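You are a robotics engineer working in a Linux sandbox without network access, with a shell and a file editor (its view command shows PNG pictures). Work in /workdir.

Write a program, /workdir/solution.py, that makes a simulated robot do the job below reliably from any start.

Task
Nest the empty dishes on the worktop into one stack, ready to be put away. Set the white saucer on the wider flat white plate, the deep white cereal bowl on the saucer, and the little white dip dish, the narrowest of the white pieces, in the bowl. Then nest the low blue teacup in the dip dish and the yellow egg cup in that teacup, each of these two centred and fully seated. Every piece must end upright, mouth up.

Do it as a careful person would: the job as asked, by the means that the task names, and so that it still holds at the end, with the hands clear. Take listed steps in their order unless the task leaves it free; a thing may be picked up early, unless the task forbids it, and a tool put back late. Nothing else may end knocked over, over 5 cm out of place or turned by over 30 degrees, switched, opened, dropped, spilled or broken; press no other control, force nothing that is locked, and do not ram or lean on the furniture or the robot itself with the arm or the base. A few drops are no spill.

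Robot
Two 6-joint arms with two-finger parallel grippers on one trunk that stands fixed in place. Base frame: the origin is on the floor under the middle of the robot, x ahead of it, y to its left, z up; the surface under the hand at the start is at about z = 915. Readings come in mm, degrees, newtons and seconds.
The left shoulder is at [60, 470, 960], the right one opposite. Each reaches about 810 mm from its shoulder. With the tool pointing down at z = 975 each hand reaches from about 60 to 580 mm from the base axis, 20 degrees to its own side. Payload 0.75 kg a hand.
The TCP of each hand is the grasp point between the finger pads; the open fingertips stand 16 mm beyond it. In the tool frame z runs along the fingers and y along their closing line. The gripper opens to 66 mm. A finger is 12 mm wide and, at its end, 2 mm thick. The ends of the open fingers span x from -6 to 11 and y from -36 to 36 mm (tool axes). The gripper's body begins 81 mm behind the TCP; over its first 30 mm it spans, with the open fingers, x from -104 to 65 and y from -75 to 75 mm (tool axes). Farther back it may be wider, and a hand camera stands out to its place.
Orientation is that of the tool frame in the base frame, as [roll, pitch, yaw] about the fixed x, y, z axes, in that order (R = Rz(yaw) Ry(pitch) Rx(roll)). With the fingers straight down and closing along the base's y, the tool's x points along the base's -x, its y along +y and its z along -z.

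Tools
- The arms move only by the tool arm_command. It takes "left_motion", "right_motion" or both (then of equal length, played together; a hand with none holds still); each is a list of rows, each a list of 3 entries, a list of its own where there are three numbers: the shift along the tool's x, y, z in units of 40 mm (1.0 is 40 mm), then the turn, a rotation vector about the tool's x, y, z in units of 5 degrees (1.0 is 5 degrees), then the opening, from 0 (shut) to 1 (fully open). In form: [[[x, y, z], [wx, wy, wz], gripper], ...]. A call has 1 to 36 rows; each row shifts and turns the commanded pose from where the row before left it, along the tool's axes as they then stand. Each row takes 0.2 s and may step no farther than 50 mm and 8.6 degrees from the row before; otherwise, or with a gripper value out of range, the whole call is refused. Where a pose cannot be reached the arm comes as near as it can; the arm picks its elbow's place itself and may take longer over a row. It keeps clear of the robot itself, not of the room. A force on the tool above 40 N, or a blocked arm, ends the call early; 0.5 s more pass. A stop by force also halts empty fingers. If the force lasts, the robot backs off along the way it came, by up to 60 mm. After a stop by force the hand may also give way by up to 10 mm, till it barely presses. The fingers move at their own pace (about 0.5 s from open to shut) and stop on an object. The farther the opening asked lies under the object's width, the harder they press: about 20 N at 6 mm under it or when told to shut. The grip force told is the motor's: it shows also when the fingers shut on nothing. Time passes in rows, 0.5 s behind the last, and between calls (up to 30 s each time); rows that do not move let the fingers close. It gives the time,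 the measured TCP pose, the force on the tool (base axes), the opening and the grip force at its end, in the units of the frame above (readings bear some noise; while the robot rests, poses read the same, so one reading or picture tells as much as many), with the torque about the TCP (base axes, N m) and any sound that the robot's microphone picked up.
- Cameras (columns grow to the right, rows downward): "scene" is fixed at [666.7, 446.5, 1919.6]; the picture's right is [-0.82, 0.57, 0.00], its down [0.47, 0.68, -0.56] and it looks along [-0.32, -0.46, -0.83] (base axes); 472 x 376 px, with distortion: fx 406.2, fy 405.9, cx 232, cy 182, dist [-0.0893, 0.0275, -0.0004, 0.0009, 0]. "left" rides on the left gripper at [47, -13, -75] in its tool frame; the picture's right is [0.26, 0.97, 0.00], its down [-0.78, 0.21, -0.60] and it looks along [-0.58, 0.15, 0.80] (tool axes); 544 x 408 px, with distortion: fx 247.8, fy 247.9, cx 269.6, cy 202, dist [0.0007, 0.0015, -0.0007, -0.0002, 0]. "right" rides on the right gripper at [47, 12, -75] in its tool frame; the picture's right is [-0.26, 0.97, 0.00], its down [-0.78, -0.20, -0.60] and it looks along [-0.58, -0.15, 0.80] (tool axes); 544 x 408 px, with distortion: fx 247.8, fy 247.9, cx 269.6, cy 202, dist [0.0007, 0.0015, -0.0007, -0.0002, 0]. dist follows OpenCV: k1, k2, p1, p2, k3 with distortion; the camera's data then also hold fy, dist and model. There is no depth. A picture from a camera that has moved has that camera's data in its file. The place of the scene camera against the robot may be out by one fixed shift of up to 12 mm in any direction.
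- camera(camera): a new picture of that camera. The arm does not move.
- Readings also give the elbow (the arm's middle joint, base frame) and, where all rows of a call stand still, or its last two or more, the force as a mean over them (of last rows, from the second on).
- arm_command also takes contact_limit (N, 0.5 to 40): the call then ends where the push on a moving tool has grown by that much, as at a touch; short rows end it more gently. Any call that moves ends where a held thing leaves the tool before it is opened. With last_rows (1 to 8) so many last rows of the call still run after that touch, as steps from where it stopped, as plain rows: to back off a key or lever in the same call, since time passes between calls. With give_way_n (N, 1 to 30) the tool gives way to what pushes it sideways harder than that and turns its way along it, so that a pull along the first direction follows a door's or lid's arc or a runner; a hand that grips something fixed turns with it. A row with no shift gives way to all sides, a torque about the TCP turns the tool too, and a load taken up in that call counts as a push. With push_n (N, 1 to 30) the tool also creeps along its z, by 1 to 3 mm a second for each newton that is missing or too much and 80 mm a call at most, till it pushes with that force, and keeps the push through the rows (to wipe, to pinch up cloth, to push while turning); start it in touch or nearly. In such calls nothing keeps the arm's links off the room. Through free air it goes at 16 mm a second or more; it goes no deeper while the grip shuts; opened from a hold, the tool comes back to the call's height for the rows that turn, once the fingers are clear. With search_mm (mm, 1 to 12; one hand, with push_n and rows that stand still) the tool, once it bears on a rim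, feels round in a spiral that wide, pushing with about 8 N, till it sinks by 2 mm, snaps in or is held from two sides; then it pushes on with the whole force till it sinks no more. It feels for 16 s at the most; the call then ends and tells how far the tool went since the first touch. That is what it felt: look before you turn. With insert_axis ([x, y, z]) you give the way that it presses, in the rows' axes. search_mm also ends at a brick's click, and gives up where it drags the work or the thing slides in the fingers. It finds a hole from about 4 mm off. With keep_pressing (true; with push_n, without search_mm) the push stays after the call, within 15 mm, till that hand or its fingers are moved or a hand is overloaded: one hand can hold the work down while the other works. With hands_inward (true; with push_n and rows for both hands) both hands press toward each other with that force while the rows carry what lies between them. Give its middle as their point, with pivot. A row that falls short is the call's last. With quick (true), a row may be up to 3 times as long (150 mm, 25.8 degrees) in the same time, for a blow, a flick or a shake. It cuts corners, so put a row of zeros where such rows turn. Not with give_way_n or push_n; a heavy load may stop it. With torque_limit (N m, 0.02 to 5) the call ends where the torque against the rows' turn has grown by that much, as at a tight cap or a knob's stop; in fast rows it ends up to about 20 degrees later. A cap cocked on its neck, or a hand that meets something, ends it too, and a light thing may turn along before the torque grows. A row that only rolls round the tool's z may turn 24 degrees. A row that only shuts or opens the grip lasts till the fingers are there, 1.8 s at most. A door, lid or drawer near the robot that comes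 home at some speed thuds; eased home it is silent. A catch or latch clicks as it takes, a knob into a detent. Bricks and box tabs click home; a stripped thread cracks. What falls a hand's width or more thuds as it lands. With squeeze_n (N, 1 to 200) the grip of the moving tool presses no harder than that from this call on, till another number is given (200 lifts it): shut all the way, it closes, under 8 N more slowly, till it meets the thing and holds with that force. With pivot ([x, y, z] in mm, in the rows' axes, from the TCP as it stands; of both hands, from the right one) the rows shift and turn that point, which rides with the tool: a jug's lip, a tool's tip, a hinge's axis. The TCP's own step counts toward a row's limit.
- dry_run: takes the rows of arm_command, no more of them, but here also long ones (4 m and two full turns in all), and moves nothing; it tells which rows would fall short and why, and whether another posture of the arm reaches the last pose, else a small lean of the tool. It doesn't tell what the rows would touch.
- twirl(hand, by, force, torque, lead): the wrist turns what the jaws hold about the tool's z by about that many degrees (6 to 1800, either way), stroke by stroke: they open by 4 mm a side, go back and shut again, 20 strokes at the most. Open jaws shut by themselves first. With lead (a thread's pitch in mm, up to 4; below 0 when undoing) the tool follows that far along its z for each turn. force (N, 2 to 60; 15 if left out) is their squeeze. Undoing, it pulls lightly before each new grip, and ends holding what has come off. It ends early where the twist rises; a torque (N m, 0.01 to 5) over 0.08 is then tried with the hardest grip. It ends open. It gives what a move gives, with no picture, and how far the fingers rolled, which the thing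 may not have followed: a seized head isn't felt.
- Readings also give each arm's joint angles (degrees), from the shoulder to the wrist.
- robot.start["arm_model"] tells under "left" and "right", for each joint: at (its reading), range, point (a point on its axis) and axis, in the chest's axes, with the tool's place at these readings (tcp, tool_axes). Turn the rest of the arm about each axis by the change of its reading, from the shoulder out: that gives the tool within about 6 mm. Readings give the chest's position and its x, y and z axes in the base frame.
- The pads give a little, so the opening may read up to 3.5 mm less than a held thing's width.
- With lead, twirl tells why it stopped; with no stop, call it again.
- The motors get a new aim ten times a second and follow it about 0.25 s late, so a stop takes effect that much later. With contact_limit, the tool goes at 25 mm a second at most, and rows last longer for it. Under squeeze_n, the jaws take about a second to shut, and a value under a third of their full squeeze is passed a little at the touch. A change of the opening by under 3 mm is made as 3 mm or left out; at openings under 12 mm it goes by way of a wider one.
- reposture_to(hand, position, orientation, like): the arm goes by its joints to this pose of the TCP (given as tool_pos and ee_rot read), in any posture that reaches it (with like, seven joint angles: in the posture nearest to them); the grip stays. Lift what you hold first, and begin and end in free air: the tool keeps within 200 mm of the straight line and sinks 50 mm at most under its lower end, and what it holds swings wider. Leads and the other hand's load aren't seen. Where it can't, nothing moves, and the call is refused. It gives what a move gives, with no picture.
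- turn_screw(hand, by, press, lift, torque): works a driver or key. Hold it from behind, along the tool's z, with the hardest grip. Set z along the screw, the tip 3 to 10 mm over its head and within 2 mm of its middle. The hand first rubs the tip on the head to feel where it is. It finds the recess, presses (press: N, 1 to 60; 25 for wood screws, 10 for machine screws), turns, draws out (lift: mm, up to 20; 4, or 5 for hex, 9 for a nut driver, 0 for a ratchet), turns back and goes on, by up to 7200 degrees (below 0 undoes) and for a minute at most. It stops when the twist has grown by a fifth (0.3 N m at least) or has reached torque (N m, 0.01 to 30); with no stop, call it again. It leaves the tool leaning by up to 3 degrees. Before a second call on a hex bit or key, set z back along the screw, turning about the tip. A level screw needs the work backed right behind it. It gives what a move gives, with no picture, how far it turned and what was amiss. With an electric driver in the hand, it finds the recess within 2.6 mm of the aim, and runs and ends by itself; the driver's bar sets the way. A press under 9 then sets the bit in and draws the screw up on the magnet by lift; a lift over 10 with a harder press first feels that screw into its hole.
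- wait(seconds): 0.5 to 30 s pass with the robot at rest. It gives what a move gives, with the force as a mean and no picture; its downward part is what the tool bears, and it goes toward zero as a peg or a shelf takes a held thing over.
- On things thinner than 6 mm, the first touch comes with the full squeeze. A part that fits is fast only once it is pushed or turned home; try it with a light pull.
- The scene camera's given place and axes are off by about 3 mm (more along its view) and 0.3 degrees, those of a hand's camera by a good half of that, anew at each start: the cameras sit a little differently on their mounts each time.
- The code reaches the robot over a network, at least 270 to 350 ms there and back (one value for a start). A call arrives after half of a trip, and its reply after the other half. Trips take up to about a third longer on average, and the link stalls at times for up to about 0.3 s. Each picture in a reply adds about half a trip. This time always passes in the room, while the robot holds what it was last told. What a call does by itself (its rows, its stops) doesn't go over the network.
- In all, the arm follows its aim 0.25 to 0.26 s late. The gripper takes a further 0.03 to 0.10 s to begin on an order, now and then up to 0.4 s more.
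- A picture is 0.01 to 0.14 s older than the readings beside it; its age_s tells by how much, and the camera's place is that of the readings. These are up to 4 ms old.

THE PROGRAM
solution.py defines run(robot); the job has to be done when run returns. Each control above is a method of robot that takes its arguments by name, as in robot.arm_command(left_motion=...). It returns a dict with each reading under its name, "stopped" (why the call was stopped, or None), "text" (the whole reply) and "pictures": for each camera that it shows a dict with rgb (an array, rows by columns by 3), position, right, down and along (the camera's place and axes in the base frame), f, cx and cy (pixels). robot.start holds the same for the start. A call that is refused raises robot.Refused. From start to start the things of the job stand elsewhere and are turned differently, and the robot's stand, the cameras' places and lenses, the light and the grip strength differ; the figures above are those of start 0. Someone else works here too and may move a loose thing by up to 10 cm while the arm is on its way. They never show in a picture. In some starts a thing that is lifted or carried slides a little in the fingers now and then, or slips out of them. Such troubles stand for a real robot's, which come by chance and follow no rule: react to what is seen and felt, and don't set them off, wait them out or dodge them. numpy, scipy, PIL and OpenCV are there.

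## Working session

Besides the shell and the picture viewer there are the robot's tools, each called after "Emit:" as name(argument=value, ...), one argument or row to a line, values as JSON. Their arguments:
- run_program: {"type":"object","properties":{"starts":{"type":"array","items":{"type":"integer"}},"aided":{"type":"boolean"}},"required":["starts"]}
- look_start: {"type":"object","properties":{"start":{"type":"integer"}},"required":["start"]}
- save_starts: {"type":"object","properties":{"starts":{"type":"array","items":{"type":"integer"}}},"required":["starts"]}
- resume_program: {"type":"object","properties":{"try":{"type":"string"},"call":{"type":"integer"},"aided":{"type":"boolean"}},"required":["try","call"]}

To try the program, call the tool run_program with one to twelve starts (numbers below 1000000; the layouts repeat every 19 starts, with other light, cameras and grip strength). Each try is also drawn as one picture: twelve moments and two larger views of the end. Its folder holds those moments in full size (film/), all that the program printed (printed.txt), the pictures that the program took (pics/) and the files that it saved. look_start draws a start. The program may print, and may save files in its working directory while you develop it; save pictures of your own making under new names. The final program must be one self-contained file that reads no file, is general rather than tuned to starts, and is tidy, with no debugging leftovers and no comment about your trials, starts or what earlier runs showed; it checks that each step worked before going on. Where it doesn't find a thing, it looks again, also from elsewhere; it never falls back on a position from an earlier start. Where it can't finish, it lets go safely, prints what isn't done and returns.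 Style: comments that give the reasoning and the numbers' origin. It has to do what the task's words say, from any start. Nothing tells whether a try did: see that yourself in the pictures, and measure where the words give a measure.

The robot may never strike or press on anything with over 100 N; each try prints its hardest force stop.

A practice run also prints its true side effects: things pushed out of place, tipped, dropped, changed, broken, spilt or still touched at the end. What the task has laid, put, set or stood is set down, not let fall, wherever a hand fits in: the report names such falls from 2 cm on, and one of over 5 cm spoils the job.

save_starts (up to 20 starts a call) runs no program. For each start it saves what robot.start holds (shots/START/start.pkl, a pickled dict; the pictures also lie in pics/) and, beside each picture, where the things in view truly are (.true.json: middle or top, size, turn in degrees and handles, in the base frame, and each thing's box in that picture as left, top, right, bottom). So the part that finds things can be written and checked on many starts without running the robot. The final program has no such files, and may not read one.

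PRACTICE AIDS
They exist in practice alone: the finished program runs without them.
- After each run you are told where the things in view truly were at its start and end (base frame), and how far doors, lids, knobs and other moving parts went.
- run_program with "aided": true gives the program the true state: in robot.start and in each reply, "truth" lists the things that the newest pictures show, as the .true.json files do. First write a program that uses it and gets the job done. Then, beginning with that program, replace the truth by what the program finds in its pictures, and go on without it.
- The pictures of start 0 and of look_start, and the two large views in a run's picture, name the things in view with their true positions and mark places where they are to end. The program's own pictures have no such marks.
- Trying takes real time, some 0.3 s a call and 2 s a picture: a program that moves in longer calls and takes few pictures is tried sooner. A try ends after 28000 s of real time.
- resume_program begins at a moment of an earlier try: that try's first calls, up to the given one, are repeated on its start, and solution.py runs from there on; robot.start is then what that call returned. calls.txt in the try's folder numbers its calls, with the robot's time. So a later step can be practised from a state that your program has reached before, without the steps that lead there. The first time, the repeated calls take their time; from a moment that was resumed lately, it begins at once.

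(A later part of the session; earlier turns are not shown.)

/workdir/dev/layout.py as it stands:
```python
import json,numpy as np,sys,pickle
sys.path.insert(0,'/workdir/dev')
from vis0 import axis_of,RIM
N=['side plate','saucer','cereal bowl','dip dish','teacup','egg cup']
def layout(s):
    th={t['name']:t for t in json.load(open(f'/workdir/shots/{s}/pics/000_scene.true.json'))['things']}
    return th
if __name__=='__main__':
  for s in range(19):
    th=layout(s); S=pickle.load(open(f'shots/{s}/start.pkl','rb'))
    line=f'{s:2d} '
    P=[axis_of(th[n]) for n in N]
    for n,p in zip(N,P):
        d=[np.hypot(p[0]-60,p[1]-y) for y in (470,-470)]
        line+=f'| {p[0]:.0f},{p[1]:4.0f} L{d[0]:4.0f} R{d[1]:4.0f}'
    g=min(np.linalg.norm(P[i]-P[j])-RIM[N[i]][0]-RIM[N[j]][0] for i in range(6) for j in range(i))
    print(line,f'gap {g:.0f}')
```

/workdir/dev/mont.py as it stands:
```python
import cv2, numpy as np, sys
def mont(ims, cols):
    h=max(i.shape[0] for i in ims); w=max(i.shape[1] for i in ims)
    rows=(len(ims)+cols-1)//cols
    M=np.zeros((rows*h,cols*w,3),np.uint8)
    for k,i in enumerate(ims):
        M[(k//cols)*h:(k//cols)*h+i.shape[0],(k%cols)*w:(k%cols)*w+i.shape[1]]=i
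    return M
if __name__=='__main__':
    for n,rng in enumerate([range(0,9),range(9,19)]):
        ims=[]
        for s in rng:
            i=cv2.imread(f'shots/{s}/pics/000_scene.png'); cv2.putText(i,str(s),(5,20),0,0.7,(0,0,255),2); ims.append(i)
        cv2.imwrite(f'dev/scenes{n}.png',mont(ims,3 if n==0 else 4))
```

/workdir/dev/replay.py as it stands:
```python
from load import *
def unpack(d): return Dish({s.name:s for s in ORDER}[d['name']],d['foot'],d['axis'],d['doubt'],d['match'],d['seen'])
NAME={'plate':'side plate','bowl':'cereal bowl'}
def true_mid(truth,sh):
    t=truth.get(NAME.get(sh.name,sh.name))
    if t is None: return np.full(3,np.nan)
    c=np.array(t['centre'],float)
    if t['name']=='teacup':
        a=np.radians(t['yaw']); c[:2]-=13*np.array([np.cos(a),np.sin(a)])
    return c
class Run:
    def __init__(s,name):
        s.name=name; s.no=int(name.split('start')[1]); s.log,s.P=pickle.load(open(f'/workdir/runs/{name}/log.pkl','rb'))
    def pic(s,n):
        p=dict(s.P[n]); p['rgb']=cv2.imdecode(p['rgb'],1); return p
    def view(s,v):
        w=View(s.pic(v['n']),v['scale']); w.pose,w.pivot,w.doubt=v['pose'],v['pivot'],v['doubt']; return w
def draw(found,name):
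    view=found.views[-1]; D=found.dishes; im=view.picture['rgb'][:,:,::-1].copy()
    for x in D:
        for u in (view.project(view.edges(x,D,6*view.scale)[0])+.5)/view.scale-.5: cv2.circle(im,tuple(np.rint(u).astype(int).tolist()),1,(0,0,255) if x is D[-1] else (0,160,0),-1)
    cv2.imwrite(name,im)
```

Emit:
run_program(
  starts=[107,108,109,110,111,112,113,114,115,116,117,118],
  aided=true,
)

```text
start 107: the program ran to its end; ended at 590 s after 268 calls; force stops 0; side effects: none; picture: runs/022_start107/film.png
truly, at the start (base frame, mm): saucer middle [530.0, 224.0, 925.0], turned 39.0 degrees; side plate middle [530.0, -130.0, 925.0], turned -90.0 degrees; cereal bowl middle [401.0, -328.0, 949.0], turned 95.0 degrees; dip dish middle [654.0, -334.0, 930.0], turned -174.0 degrees; teacup middle [604.0, 45.0, 946.0], turned -16.0 degrees; egg cup middle [730.0, -209.0, 946.0], turned -62.0 degrees; dish brush middle [630.0, 530.0, 935.0], turned 88.0 degrees
truly, at the end (base frame, mm): saucer middle [526.0, -131.0, 931.0], turned -9.0 degrees; side plate middle [527.0, -128.0, 925.0], turned -91.0 degrees; cereal bowl middle [526.0, -134.0, 961.0], turned 96.0 degrees; dip dish middle [530.0, -133.0, 950.0], turned -137.0 degrees; teacup middle [538.0, -130.0, 977.0], turned 22.0 degrees; egg cup middle [526.0, -135.0, 983.0], turned -48.0 degrees
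truly, parts that move: kettle switch turns from 0 (shut) to 14 (open) degrees: 0 at the start, 0 to 0 on the way, 0 at the end; spray bottle trigger turns from 0 (shut) to 20 (open) degrees: -0 at the start, -0 to -0 on the way, -0 at the end; kettle lid turns from 0 (shut) to 82 (open) degrees: -0 at the start, -0 to -0 on the way, -0 at the end
All six dishes are nested.

start 108: the program ran to its end; ended at 507 s after 231 calls; force stops 0; side effects: none; picture: runs/022_start108/film.png
truly, at the start (base frame, mm): saucer middle [273.0, 283.0, 925.0], turned -94.0 degrees; side plate middle [352.0, 55.0, 925.0], turned -2.0 degrees; cereal bowl middle [346.0, -208.0, 949.0], turned -76.0 degrees; dip dish middle [547.0, -148.0, 930.0], turned 48.0 degrees; teacup middle [497.0, 262.0, 946.0], turned 172.0 degrees; egg cup middle [537.0, 47.0, 946.0], turned 107.0 degrees; blue dish cloth middle [566.0, -586.0, 919.0], its own corners [[584.0, -589.0, 917.0], [485.0, -655.0, 919.0], [631.0, -643.0, 916.0], [623.0, -498.0, 918.0]], 73% lying open
truly, at the end (base frame, mm): saucer middle [355.0, 57.0, 931.0], turned -92.0 degrees; side plate middle [352.0, 57.0, 925.0], turned -1.0 degrees; cereal bowl middle [356.0, 57.0, 961.0], turned -55.0 degrees; dip dish middle [358.0, 56.0, 950.0], turned 83.0 degrees; teacup middle [351.0, 59.0, 976.0], turned 160.0 degrees; egg cup middle [363.0, 55.0, 982.0], turned 93.0 degrees; blue dish cloth middle [566.0, -586.0, 919.0], its own corners [[584.0, -589.0, 917.0], [485.0, -655.0, 919.0], [631.0, -643.0, 916.0], [623.0, -498.0, 918.0]], 73% lying open
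truly, parts that move: kettle switch turns from 0 (shut) to 14 (open) degrees: 0 at the start, 0 to 0 on the way, 0 at the end; spray bottle trigger turns from 0 (shut) to 20 (open) degrees: -0 at the start, -0 to -0 on the way, -0 at the end; kettle lid turns from 0 (shut) to 82 (open) degrees: -0 at the start, -0 to -0 on the way, -0 at the end; left base cupboard door turns from 0 (shut) to 108 (open) degrees: 0 at the start, 0 to 0 on the way, 0 at the end
Setback: the egg cup is not where it was
All six dishes are nested.

start 109: the program ran to its end; ended at 560 s after 251 calls; force stops 0; side effects: none; picture: runs/022_start109/film.png
truly, at the start (base frame, mm): saucer middle [358.0, 306.0, 925.0], turned -107.0 degrees; side plate middle [379.0, -50.0, 925.0], turned -8.0 degrees; cereal bowl middle [365.0, -399.0, 949.0], turned 88.0 degrees; dip dish middle [546.0, -321.0, 930.0], turned 106.0 degrees; teacup middle [539.0, 185.0, 946.0], turned 44.0 degrees; egg cup middle [685.0, -157.0, 946.0], turned -179.0 degrees
truly, at the end (base frame, mm): saucer middle [380.0, -48.0, 931.0], turned -136.0 degrees; side plate middle [379.0, -50.0, 925.0], turned -8.0 degrees; cereal bowl middle [380.0, -48.0, 961.0], turned 118.0 degrees; dip dish middle [385.0, -46.0, 950.0], turned 134.0 degrees; teacup middle [392.0, -45.0, 976.0], turned 5.0 degrees; egg cup middle [379.0, -46.0, 982.0], turned -178.0 degrees; dish brush middle [580.0, 580.0, 935.0], turned 88.0 degrees
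truly, parts that move: kettle lid turns from 0 (shut) to 82 (open) degrees: -0 at the start, -0 to -0 on the way, -0 at the end; kettle switch turns from 0 (shut) to 14 (open) degrees: 0 at the start, 0 to 0 on the way, 0 at the end; spray bottle trigger turns from 0 (shut) to 20 (open) degrees: -0 at the start, -0 to -0 on the way, -0 at the end; top drawer slides from 0 (shut) to 575 (open) mm: 0 at the start, 0 to 0 on the way, 0 at the end; second drawer slides from 0 (shut) to 575 (open) mm: 0 at the start, 0 to 0 on the way, 0 at the end; left base cupboard door turns from 0 (shut) to 108 (open) degrees: 0 at the start, 0 to 0 on the way, 0 at the end
All six dishes are nested.

start 110: the program ran to its end; ended at 643 s after 265 calls; force stops 0; side effects: none; picture: runs/022_start110/film.png
truly, at the start (base frame, mm): saucer middle [327.0, 396.0, 925.0], turned 73.0 degrees; side plate middle [365.0, 49.0, 925.0], turned -92.0 degrees; cereal bowl middle [358.0, -320.0, 949.0], turned -21.0 degrees; dip dish middle [556.0, -112.0, 930.0], turned -49.0 degrees; teacup middle [519.0, 295.0, 946.0], turned 62.0 degrees; egg cup middle [672.0, -54.0, 946.0], turned -119.0 degrees
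truly, at the end (base frame, mm): saucer middle [369.0, 49.0, 931.0], turned 53.0 degrees; side plate middle [366.0, 50.0, 925.0], turned -91.0 degrees; cereal bowl middle [370.0, 50.0, 961.0], turned 8.0 degrees; dip dish middle [372.0, 53.0, 950.0], turned -31.0 degrees; teacup middle [380.0, 57.0, 977.0], turned 30.0 degrees; egg cup middle [369.0, 51.0, 983.0], turned -129.0 degrees; dish brush middle [530.0, 680.0, 935.0], turned 88.0 degrees; blue dish cloth middle [566.0, -636.0, 919.0], its own corners [[584.0, -639.0, 917.0], [485.0, -705.0, 919.0], [630.0, -693.0, 916.0], [623.0, -548.0, 918.0]], 73% lying open
truly, parts that move: kettle lid turns from 0 (shut) to 82 (open) degrees: -0 at the start, -0 to -0 on the way, -0 at the end; kettle switch turns from 0 (shut) to 14 (open) degrees: 0 at the start, 0 to 0 on the way, 0 at the end; spray bottle trigger turns from 0 (shut) to 20 (open) degrees: -0 at the start, -0 to -0 on the way, -0 at the end; top drawer slides from 0 (shut) to 575 (open) mm: 0 at the start, 0 to 0 on the way, 0 at the end; second drawer slides from 0 (shut) to 575 (open) mm: 0 at the start, 0 to 0 on the way, 0 at the end; left base cupboard door turns from 0 (shut) to 108 (open) degrees: 0 at the start, 0 to 0 on the way, 0 at the end
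All six dishes are nested.

start 111: the program ran to its end; ended at 557 s after 237 calls; force stops 0; side effects: none; picture: runs/022_start111/film.png
truly, at the start (base frame, mm): saucer middle [396.0, 325.0, 925.0], turned 95.0 degrees; side plate middle [378.0, 28.0, 925.0], turned 94.0 degrees; cereal bowl middle [349.0, -231.0, 949.0], turned 70.0 degrees; dip dish middle [546.0, -284.0, 930.0], turned 152.0 degrees; teacup middle [589.0, 198.0, 946.0], turned 93.0 degrees; egg cup middle [720.0, -155.0, 946.0], turned -142.0 degrees
truly, at the end (base frame, mm): saucer middle [379.0, 29.0, 931.0], turned 54.0 degrees; side plate middle [379.0, 28.0, 925.0], turned 95.0 degrees; cereal bowl middle [379.0, 30.0, 961.0], turned 70.0 degrees; dip dish middle [378.0, 35.0, 950.0], turned -161.0 degrees; teacup middle [381.0, 43.0, 977.0], turned 82.0 degrees; egg cup middle [378.0, 30.0, 983.0], turned -140.0 degrees
truly, parts that move: kettle lid turns from 0 (shut) to 82 (open) degrees: -0 at the start, -0 to -0 on the way, -0 at the end; kettle switch turns from 0 (shut) to 14 (open) degrees: 0 at the start, 0 to 0 on the way, 0 at the end; spray bottle trigger turns from 0 (shut) to 20 (open) degrees: -0 at the start, -0 to -0 on the way, -0 at the end; top drawer slides from 0 (shut) to 575 (open) mm: 0 at the start, 0 to 0 on the way, 0 at the end; second drawer slides from 0 (shut) to 575 (open) mm: 0 at the start, 0 to 0 on the way, 0 at the end; left base cupboard door turns from 0 (shut) to 108 (open) degrees: 0 at the start, 0 to 0 on the way, 0 at the end
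All six dishes are nested.

start 112: the program ran to its end; ended at 643 s after 257 calls; force stops 0; side effects: none; picture: runs/022_start112/film.png
truly, at the start (base frame, mm): saucer middle [345.0, 342.0, 925.0], turned 4.0 degrees; side plate middle [463.0, 114.0, 925.0], turned -88.0 degrees; cereal bowl middle [368.0, -183.0, 949.0], turned -118.0 degrees; dip dish middle [549.0, -81.0, 930.0], turned 148.0 degrees; teacup middle [535.0, 296.0, 946.0], turned 106.0 degrees; egg cup middle [670.0, -63.0, 946.0], turned 165.0 degrees
truly, at the end (base frame, mm): saucer middle [463.0, 118.0, 931.0], turned 8.0 degrees; side plate middle [461.0, 117.0, 925.0], turned -88.0 degrees; cereal bowl middle [462.0, 120.0, 961.0], turned -105.0 degrees; dip dish middle [460.0, 121.0, 950.0], turned 152.0 degrees; teacup middle [460.0, 129.0, 976.0], turned 99.0 degrees; egg cup middle [463.0, 117.0, 983.0], turned 155.0 degrees; blue dish cloth middle [616.0, -536.0, 919.0], its own corners [[634.0, -539.0, 917.0], [535.0, -605.0, 919.0], [680.0, -593.0, 916.0], [673.0, -448.0, 918.0]], 73% lying open
truly, parts that move: kettle switch turns from 0 (shut) to 14 (open) degrees: 0 at the start, 0 to 0 on the way, 0 at the end; spray bottle trigger turns from 0 (shut) to 20 (open) degrees: -0 at the start, -0 to -0 on the way, -0 at the end; kettle lid turns from 0 (shut) to 82 (open) degrees: -0 at the start, -0 to -0 on the way, -0 at the end; top drawer slides from 0 (shut) to 575 (open) mm: 0 at the start, 0 to 0 on the way, 0 at the end; left base cupboard door turns from 0 (shut) to 108 (open) degrees: 0 at the start, 0 to 0 on the way, 0 at the end
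All six dishes are nested.

start 113: the program ran to its end; ended at 719 s after 310 calls; force stops 0; side effects: none; picture: runs/022_start113/film.png
truly, at the start (base frame, mm): saucer middle [287.0, 715.0, 925.0], turned 153.0 degrees; side plate middle [373.0, 362.0, 925.0], turned -107.0 degrees; cereal bowl middle [306.0, 68.0, 949.0], turned -52.0 degrees; dip dish middle [531.0, 85.0, 930.0], turned 100.0 degrees; teacup middle [521.0, 648.0, 946.0], turned 36.0 degrees; egg cup middle [634.0, 278.0, 946.0], turned 130.0 degrees; ice cube tray middle [540.0, -520.0, 931.0], turned -88.0 degrees; blue dish cloth middle [566.0, -286.0, 919.0], its own corners [[584.0, -289.0, 917.0], [485.0, -355.0, 919.0], [631.0, -343.0, 916.0], [623.0, -198.0, 918.0]], 73% lying open; teaspoon middle [655.0, -530.0, 922.0], turned -80.0 degrees
truly, at the end (base frame, mm): saucer middle [375.0, 365.0, 931.0], turned 112.0 degrees; side plate middle [373.0, 362.0, 925.0], turned -107.0 degrees; cereal bowl middle [380.0, 369.0, 961.0], turned -60.0 degrees; dip dish middle [384.0, 373.0, 950.0], turned 80.0 degrees; teacup middle [391.0, 373.0, 976.0], turned 4.0 degrees; egg cup middle [378.0, 372.0, 982.0], turned 131.0 degrees; ice cube tray middle [540.0, -520.0, 931.0], turned -88.0 degrees; blue dish cloth middle [566.0, -286.0, 919.0], its own corners [[584.0, -289.0, 917.0], [485.0, -355.0, 919.0], [631.0, -343.0, 916.0], [623.0, -198.0, 918.0]], 73% lying open
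truly, parts that move: kettle switch turns from 0 (shut) to 14 (open) degrees: 0 at the start, 0 to 0 on the way, 0 at the end; kettle lid turns from 0 (shut) to 82 (open) degrees: -0 at the start, -0 to -0 on the way, -0 at the end; spray bottle trigger turns from 0 (shut) to 20 (open) degrees: -0 at the start, -0 to -0 on the way, -0 at the end; light switch rocker turns from -7 (shut) to 7 (open) degrees: 7 at the start, 7 to 7 on the way, 7 at the end; top drawer slides from 0 (shut) to 575 (open) mm: 0 at the start, 0 to 0 on the way, 0 at the end; left base cupboard door turns from 0 (shut) to 108 (open) degrees: 0 at the start, 0 to 0 on the way, 0 at the end; second drawer slides from 0 (shut) to 575 (open) mm: 0 at the start, 0 to 0 on the way, 0 at the end
The bowl does not sit well.
Setback: the dip dish does not show over the stack
All six dishes are nested.

start 114: the program ran to its end; ended at 737 s after 277 calls; force stops 0; side effects: teacup tipped; picture: runs/022_start114/film.png
truly, at the start (base frame, mm): saucer middle [435.0, 256.0, 925.0], turned 111.0 degrees; side plate middle [312.0, -138.0, 925.0], turned 7.0 degrees; cereal bowl middle [364.0, -496.0, 949.0], turned -12.0 degrees; dip dish middle [497.0, -333.0, 930.0], turned 86.0 degrees; teacup middle [485.0, 70.0, 946.0], turned -159.0 degrees; egg cup middle [666.0, -251.0, 946.0], turned -85.0 degrees; dish brush middle [530.0, 530.0, 935.0], turned 88.0 degrees
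truly, at the end (base frame, mm): saucer middle [306.0, -139.0, 931.0], turned 68.0 degrees; side plate middle [309.0, -138.0, 925.0], turned 4.0 degrees; cereal bowl middle [306.0, -139.0, 961.0], turned 31.0 degrees; dip dish middle [304.0, -135.0, 950.0], turned 89.0 degrees; teacup middle [358.0, -10.0, 946.0], turned 125.0 degrees; egg cup middle [666.0, -251.0, 946.0], turned -85.0 degrees; dish brush middle [530.0, 530.0, 935.0], turned 88.0 degrees
truly, parts that move: kettle switch turns from 0 (shut) to 14 (open) degrees: 0 at the start, 0 to 0 on the way, 0 at the end; kettle lid turns from 0 (shut) to 82 (open) degrees: -0 at the start, -0 to -0 on the way, -0 at the end; spray bottle trigger turns from 0 (shut) to 20 (open) degrees: -0 at the start, -0 to -0 on the way, -0 at the end
Setback: stopped in row 30 (left hand): the held thing left the tool; the commanded pose is now the measured one
Setback: the teacup is not where it was
Setback: the teacup is not where it was
Setback: the teacup is not where it was
Setback: the teacup is not where it was
Setback: the teacup is not where it was
Setback: the teacup is not where it was
Setback: the teacup is not where it was
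Setback: the teacup is not where it was
Setback: the teacup is not where it was
Stopped: too much has gone wrong.
Not in the stack: teacup, egg cup

start 115: the program ran to its end; ended at 314 s after 124 calls; force stops 0; side effects: none; picture: runs/022_start115/film.png
truly, at the start (base frame, mm): saucer middle [345.0, 379.0, 925.0], turned 3.0 degrees; side plate middle [321.0, 39.0, 925.0], turned -5.0 degrees; cereal bowl middle [409.0, -341.0, 949.0], turned 22.0 degrees; dip dish middle [490.0, -172.0, 930.0], turned -104.0 degrees; teacup middle [501.0, 328.0, 946.0], turned -73.0 degrees; egg cup middle [664.0, -84.0, 946.0], turned -176.0 degrees; blue dish cloth middle [566.0, -636.0, 919.0], its own corners [[584.0, -639.0, 917.0], [485.0, -705.0, 919.0], [631.0, -693.0, 916.0], [623.0, -548.0, 918.0]], 73% lying open; kettle switch middle [678.0, -344.0, 953.0], turned to 0.0 degrees (shut 0.0, open 14.0)
truly, at the end (base frame, mm): saucer middle [319.0, 35.0, 931.0], turned -47.0 degrees; side plate middle [321.0, 39.0, 925.0], turned -6.0 degrees; cereal bowl middle [322.0, 35.0, 961.0], turned 29.0 degrees; dip dish middle [490.0, -172.0, 930.0], turned -104.0 degrees; teacup middle [501.0, 328.0, 946.0], turned -73.0 degrees; egg cup middle [664.0, -84.0, 946.0], turned -176.0 degrees; blue dish cloth middle [566.0, -636.0, 919.0], its own corners [[584.0, -639.0, 917.0], [485.0, -705.0, 919.0], [631.0, -693.0, 916.0], [623.0, -548.0, 918.0]], 73% lying open; dish brush middle [530.0, 680.0, 935.0], turned 88.0 degrees
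truly, parts that move: kettle switch turns from 0 (shut) to 14 (open) degrees: 0 at the start, 0 to 0 on the way, 0 at the end; kettle lid turns from 0 (shut) to 82 (open) degrees: -0 at the start, -0 to -0 on the way, -0 at the end; spray bottle trigger turns from 0 (shut) to 20 (open) degrees: -0 at the start, -0 to -0 on the way, -0 at the end; light switch rocker turns from -7 (shut) to 7 (open) degrees: 7 at the start, 7 to 7 on the way, 7 at the end; top drawer slides from 0 (shut) to 575 (open) mm: 0 at the start, 0 to 0 on the way, 0 at the end; second drawer slides from 0 (shut) to 575 (open) mm: 0 at the start, 0 to 0 on the way, 0 at the end
Setback: the saucer is not where it was
Stopped: no arm can bring the dip dish to the stack.
Not in the stack: dip dish, teacup, egg cup

start 116: the program ran to its end; ended at 594 s after 261 calls; force stops 0; side effects: none; picture: runs/022_start116/film.png
truly, at the start (base frame, mm): saucer middle [315.0, 353.0, 925.0], turned 67.0 degrees; side plate middle [408.0, -22.0, 925.0], turned 173.0 degrees; cereal bowl middle [386.0, -251.0, 949.0], turned 170.0 degrees; dip dish middle [577.0, -387.0, 930.0], turned -128.0 degrees; teacup middle [427.0, 163.0, 946.0], turned -161.0 degrees; egg cup middle [674.0, -140.0, 946.0], turned 126.0 degrees; dish brush middle [530.0, 630.0, 935.0], turned 88.0 degrees
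truly, at the end (base frame, mm): saucer middle [407.0, -28.0, 931.0], turned 6.0 degrees; side plate middle [408.0, -22.0, 925.0], turned 173.0 degrees; cereal bowl middle [407.0, -34.0, 961.0], turned 169.0 degrees; dip dish middle [404.0, -30.0, 950.0], turned -82.0 degrees; teacup middle [398.0, -26.0, 976.0], turned 150.0 degrees; egg cup middle [409.0, -32.0, 982.0], turned 114.0 degrees
truly, parts that move: kettle switch turns from 0 (shut) to 14 (open) degrees: 0 at the start, 0 to 0 on the way, 0 at the end; spray bottle trigger turns from 0 (shut) to 20 (open) degrees: -0 at the start, -0 to -0 on the way, -0 at the end; kettle lid turns from 0 (shut) to 82 (open) degrees: -0 at the start, -0 to -0 on the way, -0 at the end; top drawer slides from 0 (shut) to 575 (open) mm: 0 at the start, 0 to 0 on the way, 0 at the end; second drawer slides from 0 (shut) to 575 (open) mm: 0 at the start, 0 to 0 on the way, 0 at the end; left base cupboard door turns from 0 (shut) to 108 (open) degrees: 0 at the start, 0 to 0 on the way, 0 at the end
Setback: the bowl is not where it was
All six dishes are nested.

start 117: the program ran to its end; ended at 148 s after 52 calls; force stops 0; side effects: none; picture: runs/022_start117/film.png
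truly, at the start (base frame, mm): saucer middle [472.0, 218.0, 925.0], turned -97.0 degrees; side plate middle [470.0, 11.0, 925.0], turned -174.0 degrees; cereal bowl middle [401.0, -270.0, 949.0], turned 176.0 degrees; dip dish middle [598.0, -242.0, 930.0], turned 121.0 degrees; teacup middle [582.0, 373.0, 946.0], turned -176.0 degrees; egg cup middle [727.0, -163.0, 946.0], turned -116.0 degrees
truly, at the end (base frame, mm): saucer middle [472.0, 218.0, 925.0], turned -97.0 degrees; side plate middle [470.0, 11.0, 925.0], turned -174.0 degrees; cereal bowl middle [401.0, -270.0, 949.0], turned 176.0 degrees; dip dish middle [598.0, -242.0, 930.0], turned 121.0 degrees; teacup middle [582.0, 373.0, 946.0], turned -176.0 degrees; egg cup middle [727.0, -163.0, 946.0], turned -116.0 degrees
Stopped: the plate is nowhere to be seen.
Not in the stack: saucer, bowl, dip dish, teacup, egg cup

start 118: the program ran to its end; ended at 545 s after 241 calls; force stops 0; side effects: none; picture: runs/022_start118/film.png
truly, at the start (base frame, mm): saucer middle [402.0, 337.0, 925.0], turned -142.0 degrees; side plate middle [449.0, 23.0, 925.0], turned -158.0 degrees; cereal bowl middle [402.0, -330.0, 949.0], turned -113.0 degrees; dip dish middle [669.0, -256.0, 930.0], turned -94.0 degrees; teacup middle [590.0, 300.0, 946.0], turned 63.0 degrees; egg cup middle [695.0, -107.0, 946.0], turned 121.0 degrees
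truly, at the end (base frame, mm): saucer middle [452.0, 26.0, 931.0], turned 178.0 degrees; side plate middle [450.0, 24.0, 925.0], turned -156.0 degrees; cereal bowl middle [453.0, 26.0, 961.0], turned -112.0 degrees; dip dish middle [458.0, 27.0, 950.0], turned -78.0 degrees; teacup middle [465.0, 29.0, 976.0], turned 25.0 degrees; egg cup middle [454.0, 24.0, 982.0], turned 100.0 degrees
truly, parts that move: top drawer slides from 0 (shut) to 575 (open) mm: 0 at the start, 0 to 0 on the way, 0 at the end; kettle switch turns from 0 (shut) to 14 (open) degrees: 0 at the start, 0 to 0 on the way, 0 at the end; kettle lid turns from 0 (shut) to 82 (open) degrees: -0 at the start, -0 to -0 on the way, -0 at the end; second drawer slides from 0 (shut) to 575 (open) mm: 0 at the start, 0 to 0 on the way, 0 at the end; left base cupboard door turns from 0 (shut) to 108 (open) degrees: 0 at the start, 0 to 0 on the way, 0 at the end; spray bottle trigger turns from 0 (shut) to 20 (open) degrees: -0 at the start, -0 to -0 on the way, -0 at the end
All six dishes are nested.
```

```bash
cd /workdir; cut -c1-170 runs/022_start117/trace.txt | head -70
```

```text
  10 exam bow 0.54/1.0 t0.0 est[774.1 686.2] true[ 401. -270.  949.]t0
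  10 exam bow 0.51/1.0 t0.0 est[792.5 770.3] true[ 401. -270.  949.]t0
  12 exam bow 0.61/1.0 t0.0 est[769.  738.1] true[ 401. -270.  949.]t0
  12 exam bow 0.63/1.0 t0.0 est[784.2 734.6] true[ 401. -270.  949.]t0
  16 exam bow 0.27/0.9 t0.0 est[454.2  83.1] true[ 401. -270.  949.]t0
  16 exam bow 0.69/0.9 t0.0 est[427.9  52.3] true[ 401. -270.  949.]t0
  19 exam bow 0.80/1.0 t0.0 est[430.1 -24.1] true[ 401. -270.  949.]t0
  21 exam tea 0.70/1.0 t0.0 est[609.5 358.8] true[595.  373.9 946. ]t0
  24 exam sau 1.12/1.0 t0.0 est[477.1 214.3] true[472. 218. 925.]t0
  26 exam pla 1.05/0.8 t0.0 est[480.   16.9] true[470.  11. 925.]t0
  26 exam pla 1.05/0.8 t0.0 est[480.   16.9] true[470.  11. 925.]t0
  29 exam pla 0.98/0.9 t0.0 est[483.6  10.9] true[470.  11. 925.]t0
  29 exam pla 0.98/0.9 t0.0 est[483.6  11. ] true[470.  11. 925.]t0
  34 exam pla 0.39/1.0 t0.0 est[906.5 166.1] true[470.  11. 925.]t0
  34 exam pla 0.43/0.9 t0.0 est[921.2 256. ] true[470.  11. 925.]t0
  38 exam pla 0.45/1.0 t0.0 est[ 627.2 -851.8] true[470.  11. 925.]t0
  40 exam pla 0.65/0.9 t0.0 est[ 475.6 -248.9] true[470.  11. 925.]t0
  42 exam pla 1.04/0.8 t0.0 est[500.    4.7] true[470.  11. 925.]t0
  45 exam pla 0.96/1.0 t0.0 est[475.4  13.1] true[470.  11. 925.]t0
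  47 exam pla 0.37/0.8 t0.0 est[492.3 217.5] true[470.  11. 925.]t0
  49 exam pla 0.48/1.0 t0.0 est[715.  729.8] true[470.  11. 925.]t0
  51 exam pla 0.54/0.8 t0.0 est[694.7 722.3] true[470.  11. 925.]t0
## 52 Stopped: the plate is nowhere to be seen.
## 52 Not in the stack: saucer, bowl, dip dish, teacup, egg cup
calls 52 real 217 cpu 9
```

```bash
cd /workdir; cut -c1-170 runs/022_start115/trace.txt | head -32; echo ...; cut -c1-170 runs/022_start115/trace.txt | tail -8
```

```text
  6 exam tea 1.02/1.0 t0.0 est[486.6 332.7] true[497.2 340.4 946. ]t0
  8 exam pla 0.94/0.9 t0.0 est[325.2  40.3] true[321.  39. 925.]t0
  13 exam egg 0.80/0.9 t0.0 est[645.3 -88.7] true[664. -84. 946.]t0
  15 exam bow 1.21/1.0 t0.0 est[ 415.8 -343.2] true[ 409. -341.  949.]t0
  17 exam sau 0.40/1.0 t0.0 est[ 578.3 -633.9] true[345. 379. 925.]t0
  17 exam sau 0.39/1.0 t0.0 est[ 623.2 -601.6] true[345. 379. 925.]t0
  19 exam sau 0.49/1.0 t0.0 est[ 566.2 -705.4] true[345. 379. 925.]t0
  19 exam sau 0.46/1.0 t0.0 est[ 534.1 -821.6] true[345. 379. 925.]t0
  23 exam sau 0.49/1.0 t0.0 est[ 557.3 -697.2] true[345. 379. 925.]t0
  23 exam sau 0.47/0.9 t0.0 est[ 554.8 -691.9] true[345. 379. 925.]t0
  25 exam sau 0.60/1.0 t0.0 est[ 561.9 -850.8] true[345. 379. 925.]t0
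  27 exam sau 0.55/1.0 t0.0 est[ 411.7 -352.3] true[345. 379. 925.]t0
  29 exam sau 0.77/0.4 t0.0 est[ 426.8 -346.2] true[345. 379. 925.]t0
  32 exam sau 1.06/0.4 t0.0 est[344.4 379.5] true[345. 379. 925.]t0
  36 exam dip 0.85/1.0 t0.0 est[ 856.7 -757.6] true[ 490. -172.  930.]t0
  36 exam dip 0.80/1.0 t0.0 est[ 856.7 -758.6] true[ 490. -172.  930.]t0
  40 exam dip 0.78/1.0 t0.0 est[ 798.4 -638.1] true[ 490. -172.  930.]t0
STACK  | [321.  39. 925.]t0
PLAN 42 saucer left pitch 0 side 1 bearings 120 100 cost 0.7 None handle 285
  44 pick sau 0.85/0.7 t0.0 est[355.  383.2] true[345. 379. 925.]t0
  46 pick sau 0.23/0.7 t0.0 est[353.4 387.3] true[374. 337. 925.]t0
## 46 Setback: the saucer is not where it was
   47 seat w 66.0 pla[321.  39. 925.]t0 sau[374. 337. 925.]t0
   50 open w 66.0 pla[321.  39. 925.]t0 sau[374. 337. 925.]t0
   51 out pla[321.  39. 925.]t0 sau[374. 337. 925.]t0
  53 exam sau 1.09/0.9 t0.0 est[376.8 348.7] true[374. 337. 925.]t0
STACK  | [321.  39. 925.]t0
PLAN 55 saucer left pitch 0 side -1 bearings 200 150 cost 2.3 None handle 285
  57 pick sau 0.89/0.8 t0.0 est[380.  347.8] true[374. 337. 925.]t0
  59 pick sau 0.89/0.8 t0.0 est[379.5 346.3] true[374. 337. 925.]t0
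   63 shut w 5.7 [376. 338. 926.]t2
   64 lifted w 2.2 [ 372.  339. 1026.]t21
...
   116 out pla[321.  39. 925.]t0 sau[319.  35. 931.]t0 bow[322.  35. 961.]t0
  119 exam bow 0.85/0.5 1.07/0.4 1.10/1.0 t2.0 rel[ 2.  -0.7 30.9] err[-1.  -0.7  0.9] T0
  122 exam bow 0.91/0.5 1.16/0.2 1.07/1.0 t1.6 rel[ 1.8 -0.4 28.4] err[-1.2 -0.4 -1.6] T0
  122 BOTH bow 0.84/0.5 1.12/0.3 1.08/1.0 t2.0 rel[ 1.9 -0.8 30.5] err[-1.1 -0.8  0.5] T0
STACK 0.25 0.25 | [321.  39. 925.]t0 [319.  35. 931.]t0 [322.  35. 961.]t0
## 124 Stopped: no arm can bring the dip dish to the stack.
## 124 Not in the stack: dip dish, teacup, egg cup
calls 124 real 536 cpu 26
```

```bash
cd /workdir; awk '/PLAN.*teacup/{p=1} p' runs/022_start114/trace.txt | cut -c1-170 | head -60
```

```text
PLAN 140 teacup left pitch -36 side 1 bearings 100 50 cost 4.2 None handle 200
  142 pick tea 0.85/1.0 t0.0 est[488.8  65.7] true[497.1  74.7 946. ]t0
  144 pick tea 0.93/0.8 t0.0 est[494.6  71.1] true[497.1  74.7 946. ]t0
   152 shut w 5.0 [493.6  73.4 947. ]t3
   153 lifted w 5.0 [492.6  74.1 973. ]t3
   !! 155 stopped in row 30 (left hand): the held thing left the tool; the commanded pose is now the measured one 0.0 66.0
## 155 Setback: stopped in row 30 (left hand): the held thing left the tool; the commanded pose is now the measured one
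   156 seat w 0.0 bow[ 306. -139.  961.]t0 dip[ 304. -135.  950.]t0 tea[365.5 -20.6 946. ]t42
   159 open w 24.1 bow[ 306. -139.  961.]t0 dip[ 304. -135.  950.]t0 tea[365.5 -20.6 946. ]t42
   161 out bow[ 306. -139.  961.]t0 dip[ 304. -135.  950.]t0 tea[365.5 -20.6 946. ]t42
  166 exam tea 0.77/0.4 0.98/0.2 1.16/0.7 1.18/1.0 0.27/0.7 t4.5 rel[ 22.7 105.9  25.8] err[-38.7  -8.4  29.8] T42
  166 exam tea 0.77/0.4 0.98/0.2 1.16/0.7 1.18/1.0 0.28/0.7 t4.8 rel[ 22.4 105.2  26.5] err[-39.   -9.1  30.5] T42
  169 exam tea 0.72/0.5 1.12/0.3 1.15/0.7 0.93/0.7 0.41/0.6 t4.3 rel[ 39.6 143.2  21.5] err[-21.9  28.8  25.5] T42
  169 exam tea 0.99/0.3 1.13/0.3 1.15/0.7 0.92/0.7 0.02/0.7 t1.9 rel[ 34.9 116.3  27.9] err[-26.6   2.   31.9] T42
  172 exam tea 0.95/0.5 1.05/0.2 1.26/0.6 1.10/0.4 0.00/0.7 t2.5 rel[-15.  -51.   25.6] err[ -76.5 -165.4   29.6] T42
  172 exam tea 0.96/0.5 1.15/0.2 1.23/0.6 1.13/0.4 0.00/0.6 t3.5 rel[ -6.5 -49.7  25.1] err[ -68.  -164.    29.1] T42
  175 exam tea 0.91/0.5 1.14/0.3 1.12/0.6 0.00/0.0 0.01/0.5 t6.1 rel[-13.9  39.4  20. ] err[-75.4 -74.9  24. ] T42
  175 exam tea 0.91/0.5 1.15/0.3 1.12/0.6 0.00/0.0 0.01/0.5 t7.0 rel[-14.3  40.2  20.5] err[-75.8 -74.2  24.5] T42
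  178 exam tea 0.30/1.0 t0.0 est[338.5 -17.3] true[365.5 -20.6 946. ]t42
  181 exam tea 0.39/1.0 t0.0 est[354.9 -30.3] true[365.5 -20.6 946. ]t42
  181 exam tea 0.73/0.5 t58.0 est[349.5 -46.8] true[365.5 -20.6 946. ]t42
  181 exam tea 0.74/0.7 t58.0 est[356.8 -47.3] true[365.5 -20.6 946. ]t42
  181 exam tea 0.86/0.8 t58.2 est[368.4 -51.4] true[365.5 -20.6 946. ]t42
  181 exam tea 0.67/0.9 t58.0 est[378.9 -36. ] true[365.5 -20.6 946. ]t42
  181 exam tea 0.63/1.0 t58.0 est[381.3 -19.9] true[365.5 -20.6 946. ]t42
STACK 0.16 0.16 0.44 | [ 309. -138.  925.]t0 [ 306. -139.  931.]t0 [ 306. -139.  961.]t0 [ 304. -135.  950.]t0
  183 glance30 tea 0.53 0.53/1.0 est[382.5 -55. ] true[365.5 -20.6 946. ]t42
  183 glance140 tea 0.52 0.52/1.0 est[382.2 -49.7] true[365.5 -20.6 946. ]t42
PLAN 183 tip back [365.5 -20.6 946. ]t42
  185 pick tea 0.47/1.0 t58.2 est[386.3 -43.8] true[365.5 -20.6 946. ]t42
## 185 Setback: the teacup is not where it was
  187 exam tea 0.23/1.0 t58.0 est[369.1  -9.9] true[365.5 -20.6 946. ]t42
  190 exam tea 0.84/0.7 t58.0 est[372.8 -49.5] true[365.5 -20.6 946. ]t42
STACK 0.16 0.16 0.44 | [ 309. -138.  925.]t0 [ 306. -139.  931.]t0 [ 306. -139.  961.]t0 [ 304. -135.  950.]t0
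  192 glance30 tea 0.54 0.54/1.0 est[374.  -73.8] true[365.5 -20.6 946. ]t42
  192 glance140 tea 0.54 0.54/1.0 est[373.8 -74. ] true[365.5 -20.6 946. ]t42
PLAN 192 tip back [365.5 -20.6 946. ]t42
  194 pick tea 0.35/0.8 t58.0 est[370.1 -48.6] true[365.5 -20.6 946. ]t42
## 194 Setback: the teacup is not where it was
  196 exam tea 0.28/1.0 t58.0 est[366.    0.7] true[365.5 -20.6 946. ]t42
  199 exam tea 0.83/0.8 t58.0 est[371.9 -50.1] true[365.5 -20.6 946. ]t42
STACK 0.16 0.16 0.44 | [ 309. -138.  925.]t0 [ 306. -139.  931.]t0 [ 306. -139.  961.]t0 [ 304. -135.  950.]t0
  201 glance30 tea 0.54 0.54/1.0 est[380.9 -45.5] true[365.5 -20.6 946. ]t42
  201 glance140 tea 0.52 0.52/1.0 est[373.1 -74.6] true[365.5 -20.6 946. ]t42
PLAN 201 tip back [365.5 -20.6 946. ]t42
  203 pick tea 0.37/1.0 t58.1 est[383.1 -44.3] true[365.5 -20.6 946. ]t42
## 203 Setback: the teacup is not where it was
  205 exam tea 0.23/1.0 t58.0 est[367.  -11.8] true[365.5 -20.6 946. ]t42
  208 exam tea 0.79/0.7 t58.0 est[370.7 -50.4] true[365.5 -20.6 946. ]t42
STACK 0.16 0.16 0.44 | [ 309. -138.  925.]t0 [ 306. -139.  931.]t0 [ 306. -139.  961.]t0 [ 304. -135.  950.]t0
  210 glance30 tea 0.53 0.53/1.0 est[380.6 -56.8] true[365.5 -20.6 946. ]t42
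  210 glance140 tea 0.52 0.52/1.0 est[379.6 -50.7] true[365.5 -20.6 946. ]t42
PLAN 210 tip back [365.5 -20.6 946. ]t42
  212 pick tea 0.35/1.0 t58.1 est[383.  -46.9] true[365.5 -20.6 946. ]t42
## 212 Setback: the teacup is not where it was
  214 exam tea 0.28/1.0 t58.0 est[361.8  -9.5] true[365.5 -20.6 946. ]t42
  217 exam tea 0.84/0.7 t58.0 est[367.3 -48.6] true[365.5 -20.6 946. ]t42
STACK 0.16 0.16 0.44 | [ 309. -138.  925.]t0 [ 306. -139.  931.]t0 [ 306. -139.  961.]t0 [ 304. -135.  950.]t0
  219 glance30 tea 0.54 0.54/1.0 est[380.4 -57. ] true[365.5 -20.6 946. ]t42
  219 glance140 tea 0.54 0.54/1.0 est[371.6 -75.3] true[365.5 -20.6 946. ]t42
```

```bash
cd /workdir; ls runs/022_start117/pics | grep scene.png | head -3; ls runs/022_start115/pics | grep scene.png | head -3; cat dev/sheet.py; cat dev/tsurvey.py; cat dev/load.py; a=$(ls runs/022_start117/pics/*scene.png | sed -n 2p); b=$(ls runs/022_start115/pics/*scene.png | sed -n 2p); python3 dev/sheet.py 2 1.3 $a $b runs/022_start117/fit019_bow.jpg runs/022_start115/fit040_dip.jpg runs/022_start114/fit181_tea.jpg runs/022_start114/fit185_tea.jpg
```

```text
000_scene.png
009_scene.png
019_scene.png
000_scene.png
005_scene.png
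029_scene.png
import sys,glob,cv2,os
sys.path.insert(0,'/workdir/dev')
from mont import mont
# usage: sheet.py cols scale files...
ims=[]
for f in sys.argv[3:]:
    i=cv2.imread(f); i=cv2.resize(i,None,fx=float(sys.argv[2]),fy=float(sys.argv[2]),interpolation=cv2.INTER_AREA); cv2.putText(i,os.path.basename(f)[:-4],(5,15),0,0.5,(0,0,255),1); ims.append(i)
cv2.imwrite('/workdir/dev/v.png',mont(ims,int(sys.argv[1])))
from replay import *
import glob,json,os,re
from multiprocessing import Pool
def one(d):
    f=sorted(glob.glob(d+'/pics/*scene.png'))
    if len(f)<2: return ''
    no=int(d.split('start')[1]); p=json.load(open(f[1][:-4]+'.json')); p['rgb']=cv2.imread(f[1])[:,:,::-1]
    job=Job(start(no%19)); job.scene=lambda:View(p); job.survey(); th=layout(no%19); s=''
    for sh,n in zip(ORDER,N):
        g=job.top.group(sh)[0]; e=length((g.foot-axis_of(th[n]))[:2]); m=(job.top.stack[0] if sh is PLATE else job.top.loose[sh])
        if e>40 or m.match<.7: s+=f' {sh.name} e{e:.0f} m{m.match:.2f}/{m.seen:.1f}'
    return s and d[-12:]+s
if __name__=='__main__':
    D=[d for p in ('015','016','017','020') for d in sorted(glob.glob(f'/workdir/runs/{p}_*'))]
    with Pool(2) as p: print(len(D),*filter(None,p.map(one,D)),sep='\n')
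import sys,pickle,time; sys.path.insert(0,'/workdir/dev')
exec(''.join(open(f'/workdir/src/{n}.py').read() for n in ('a_model','b_vision','c_arm','d_plan','e_job')))
from layout import layout,N,axis_of
from mont import mont
np.set_printoptions(precision=1,suppress=True,linewidth=200)
class R: pass
def start(s):
    r=R(); r.start=pickle.load(open(f'/workdir/shots/{s}/start.pkl','rb')); return r
```

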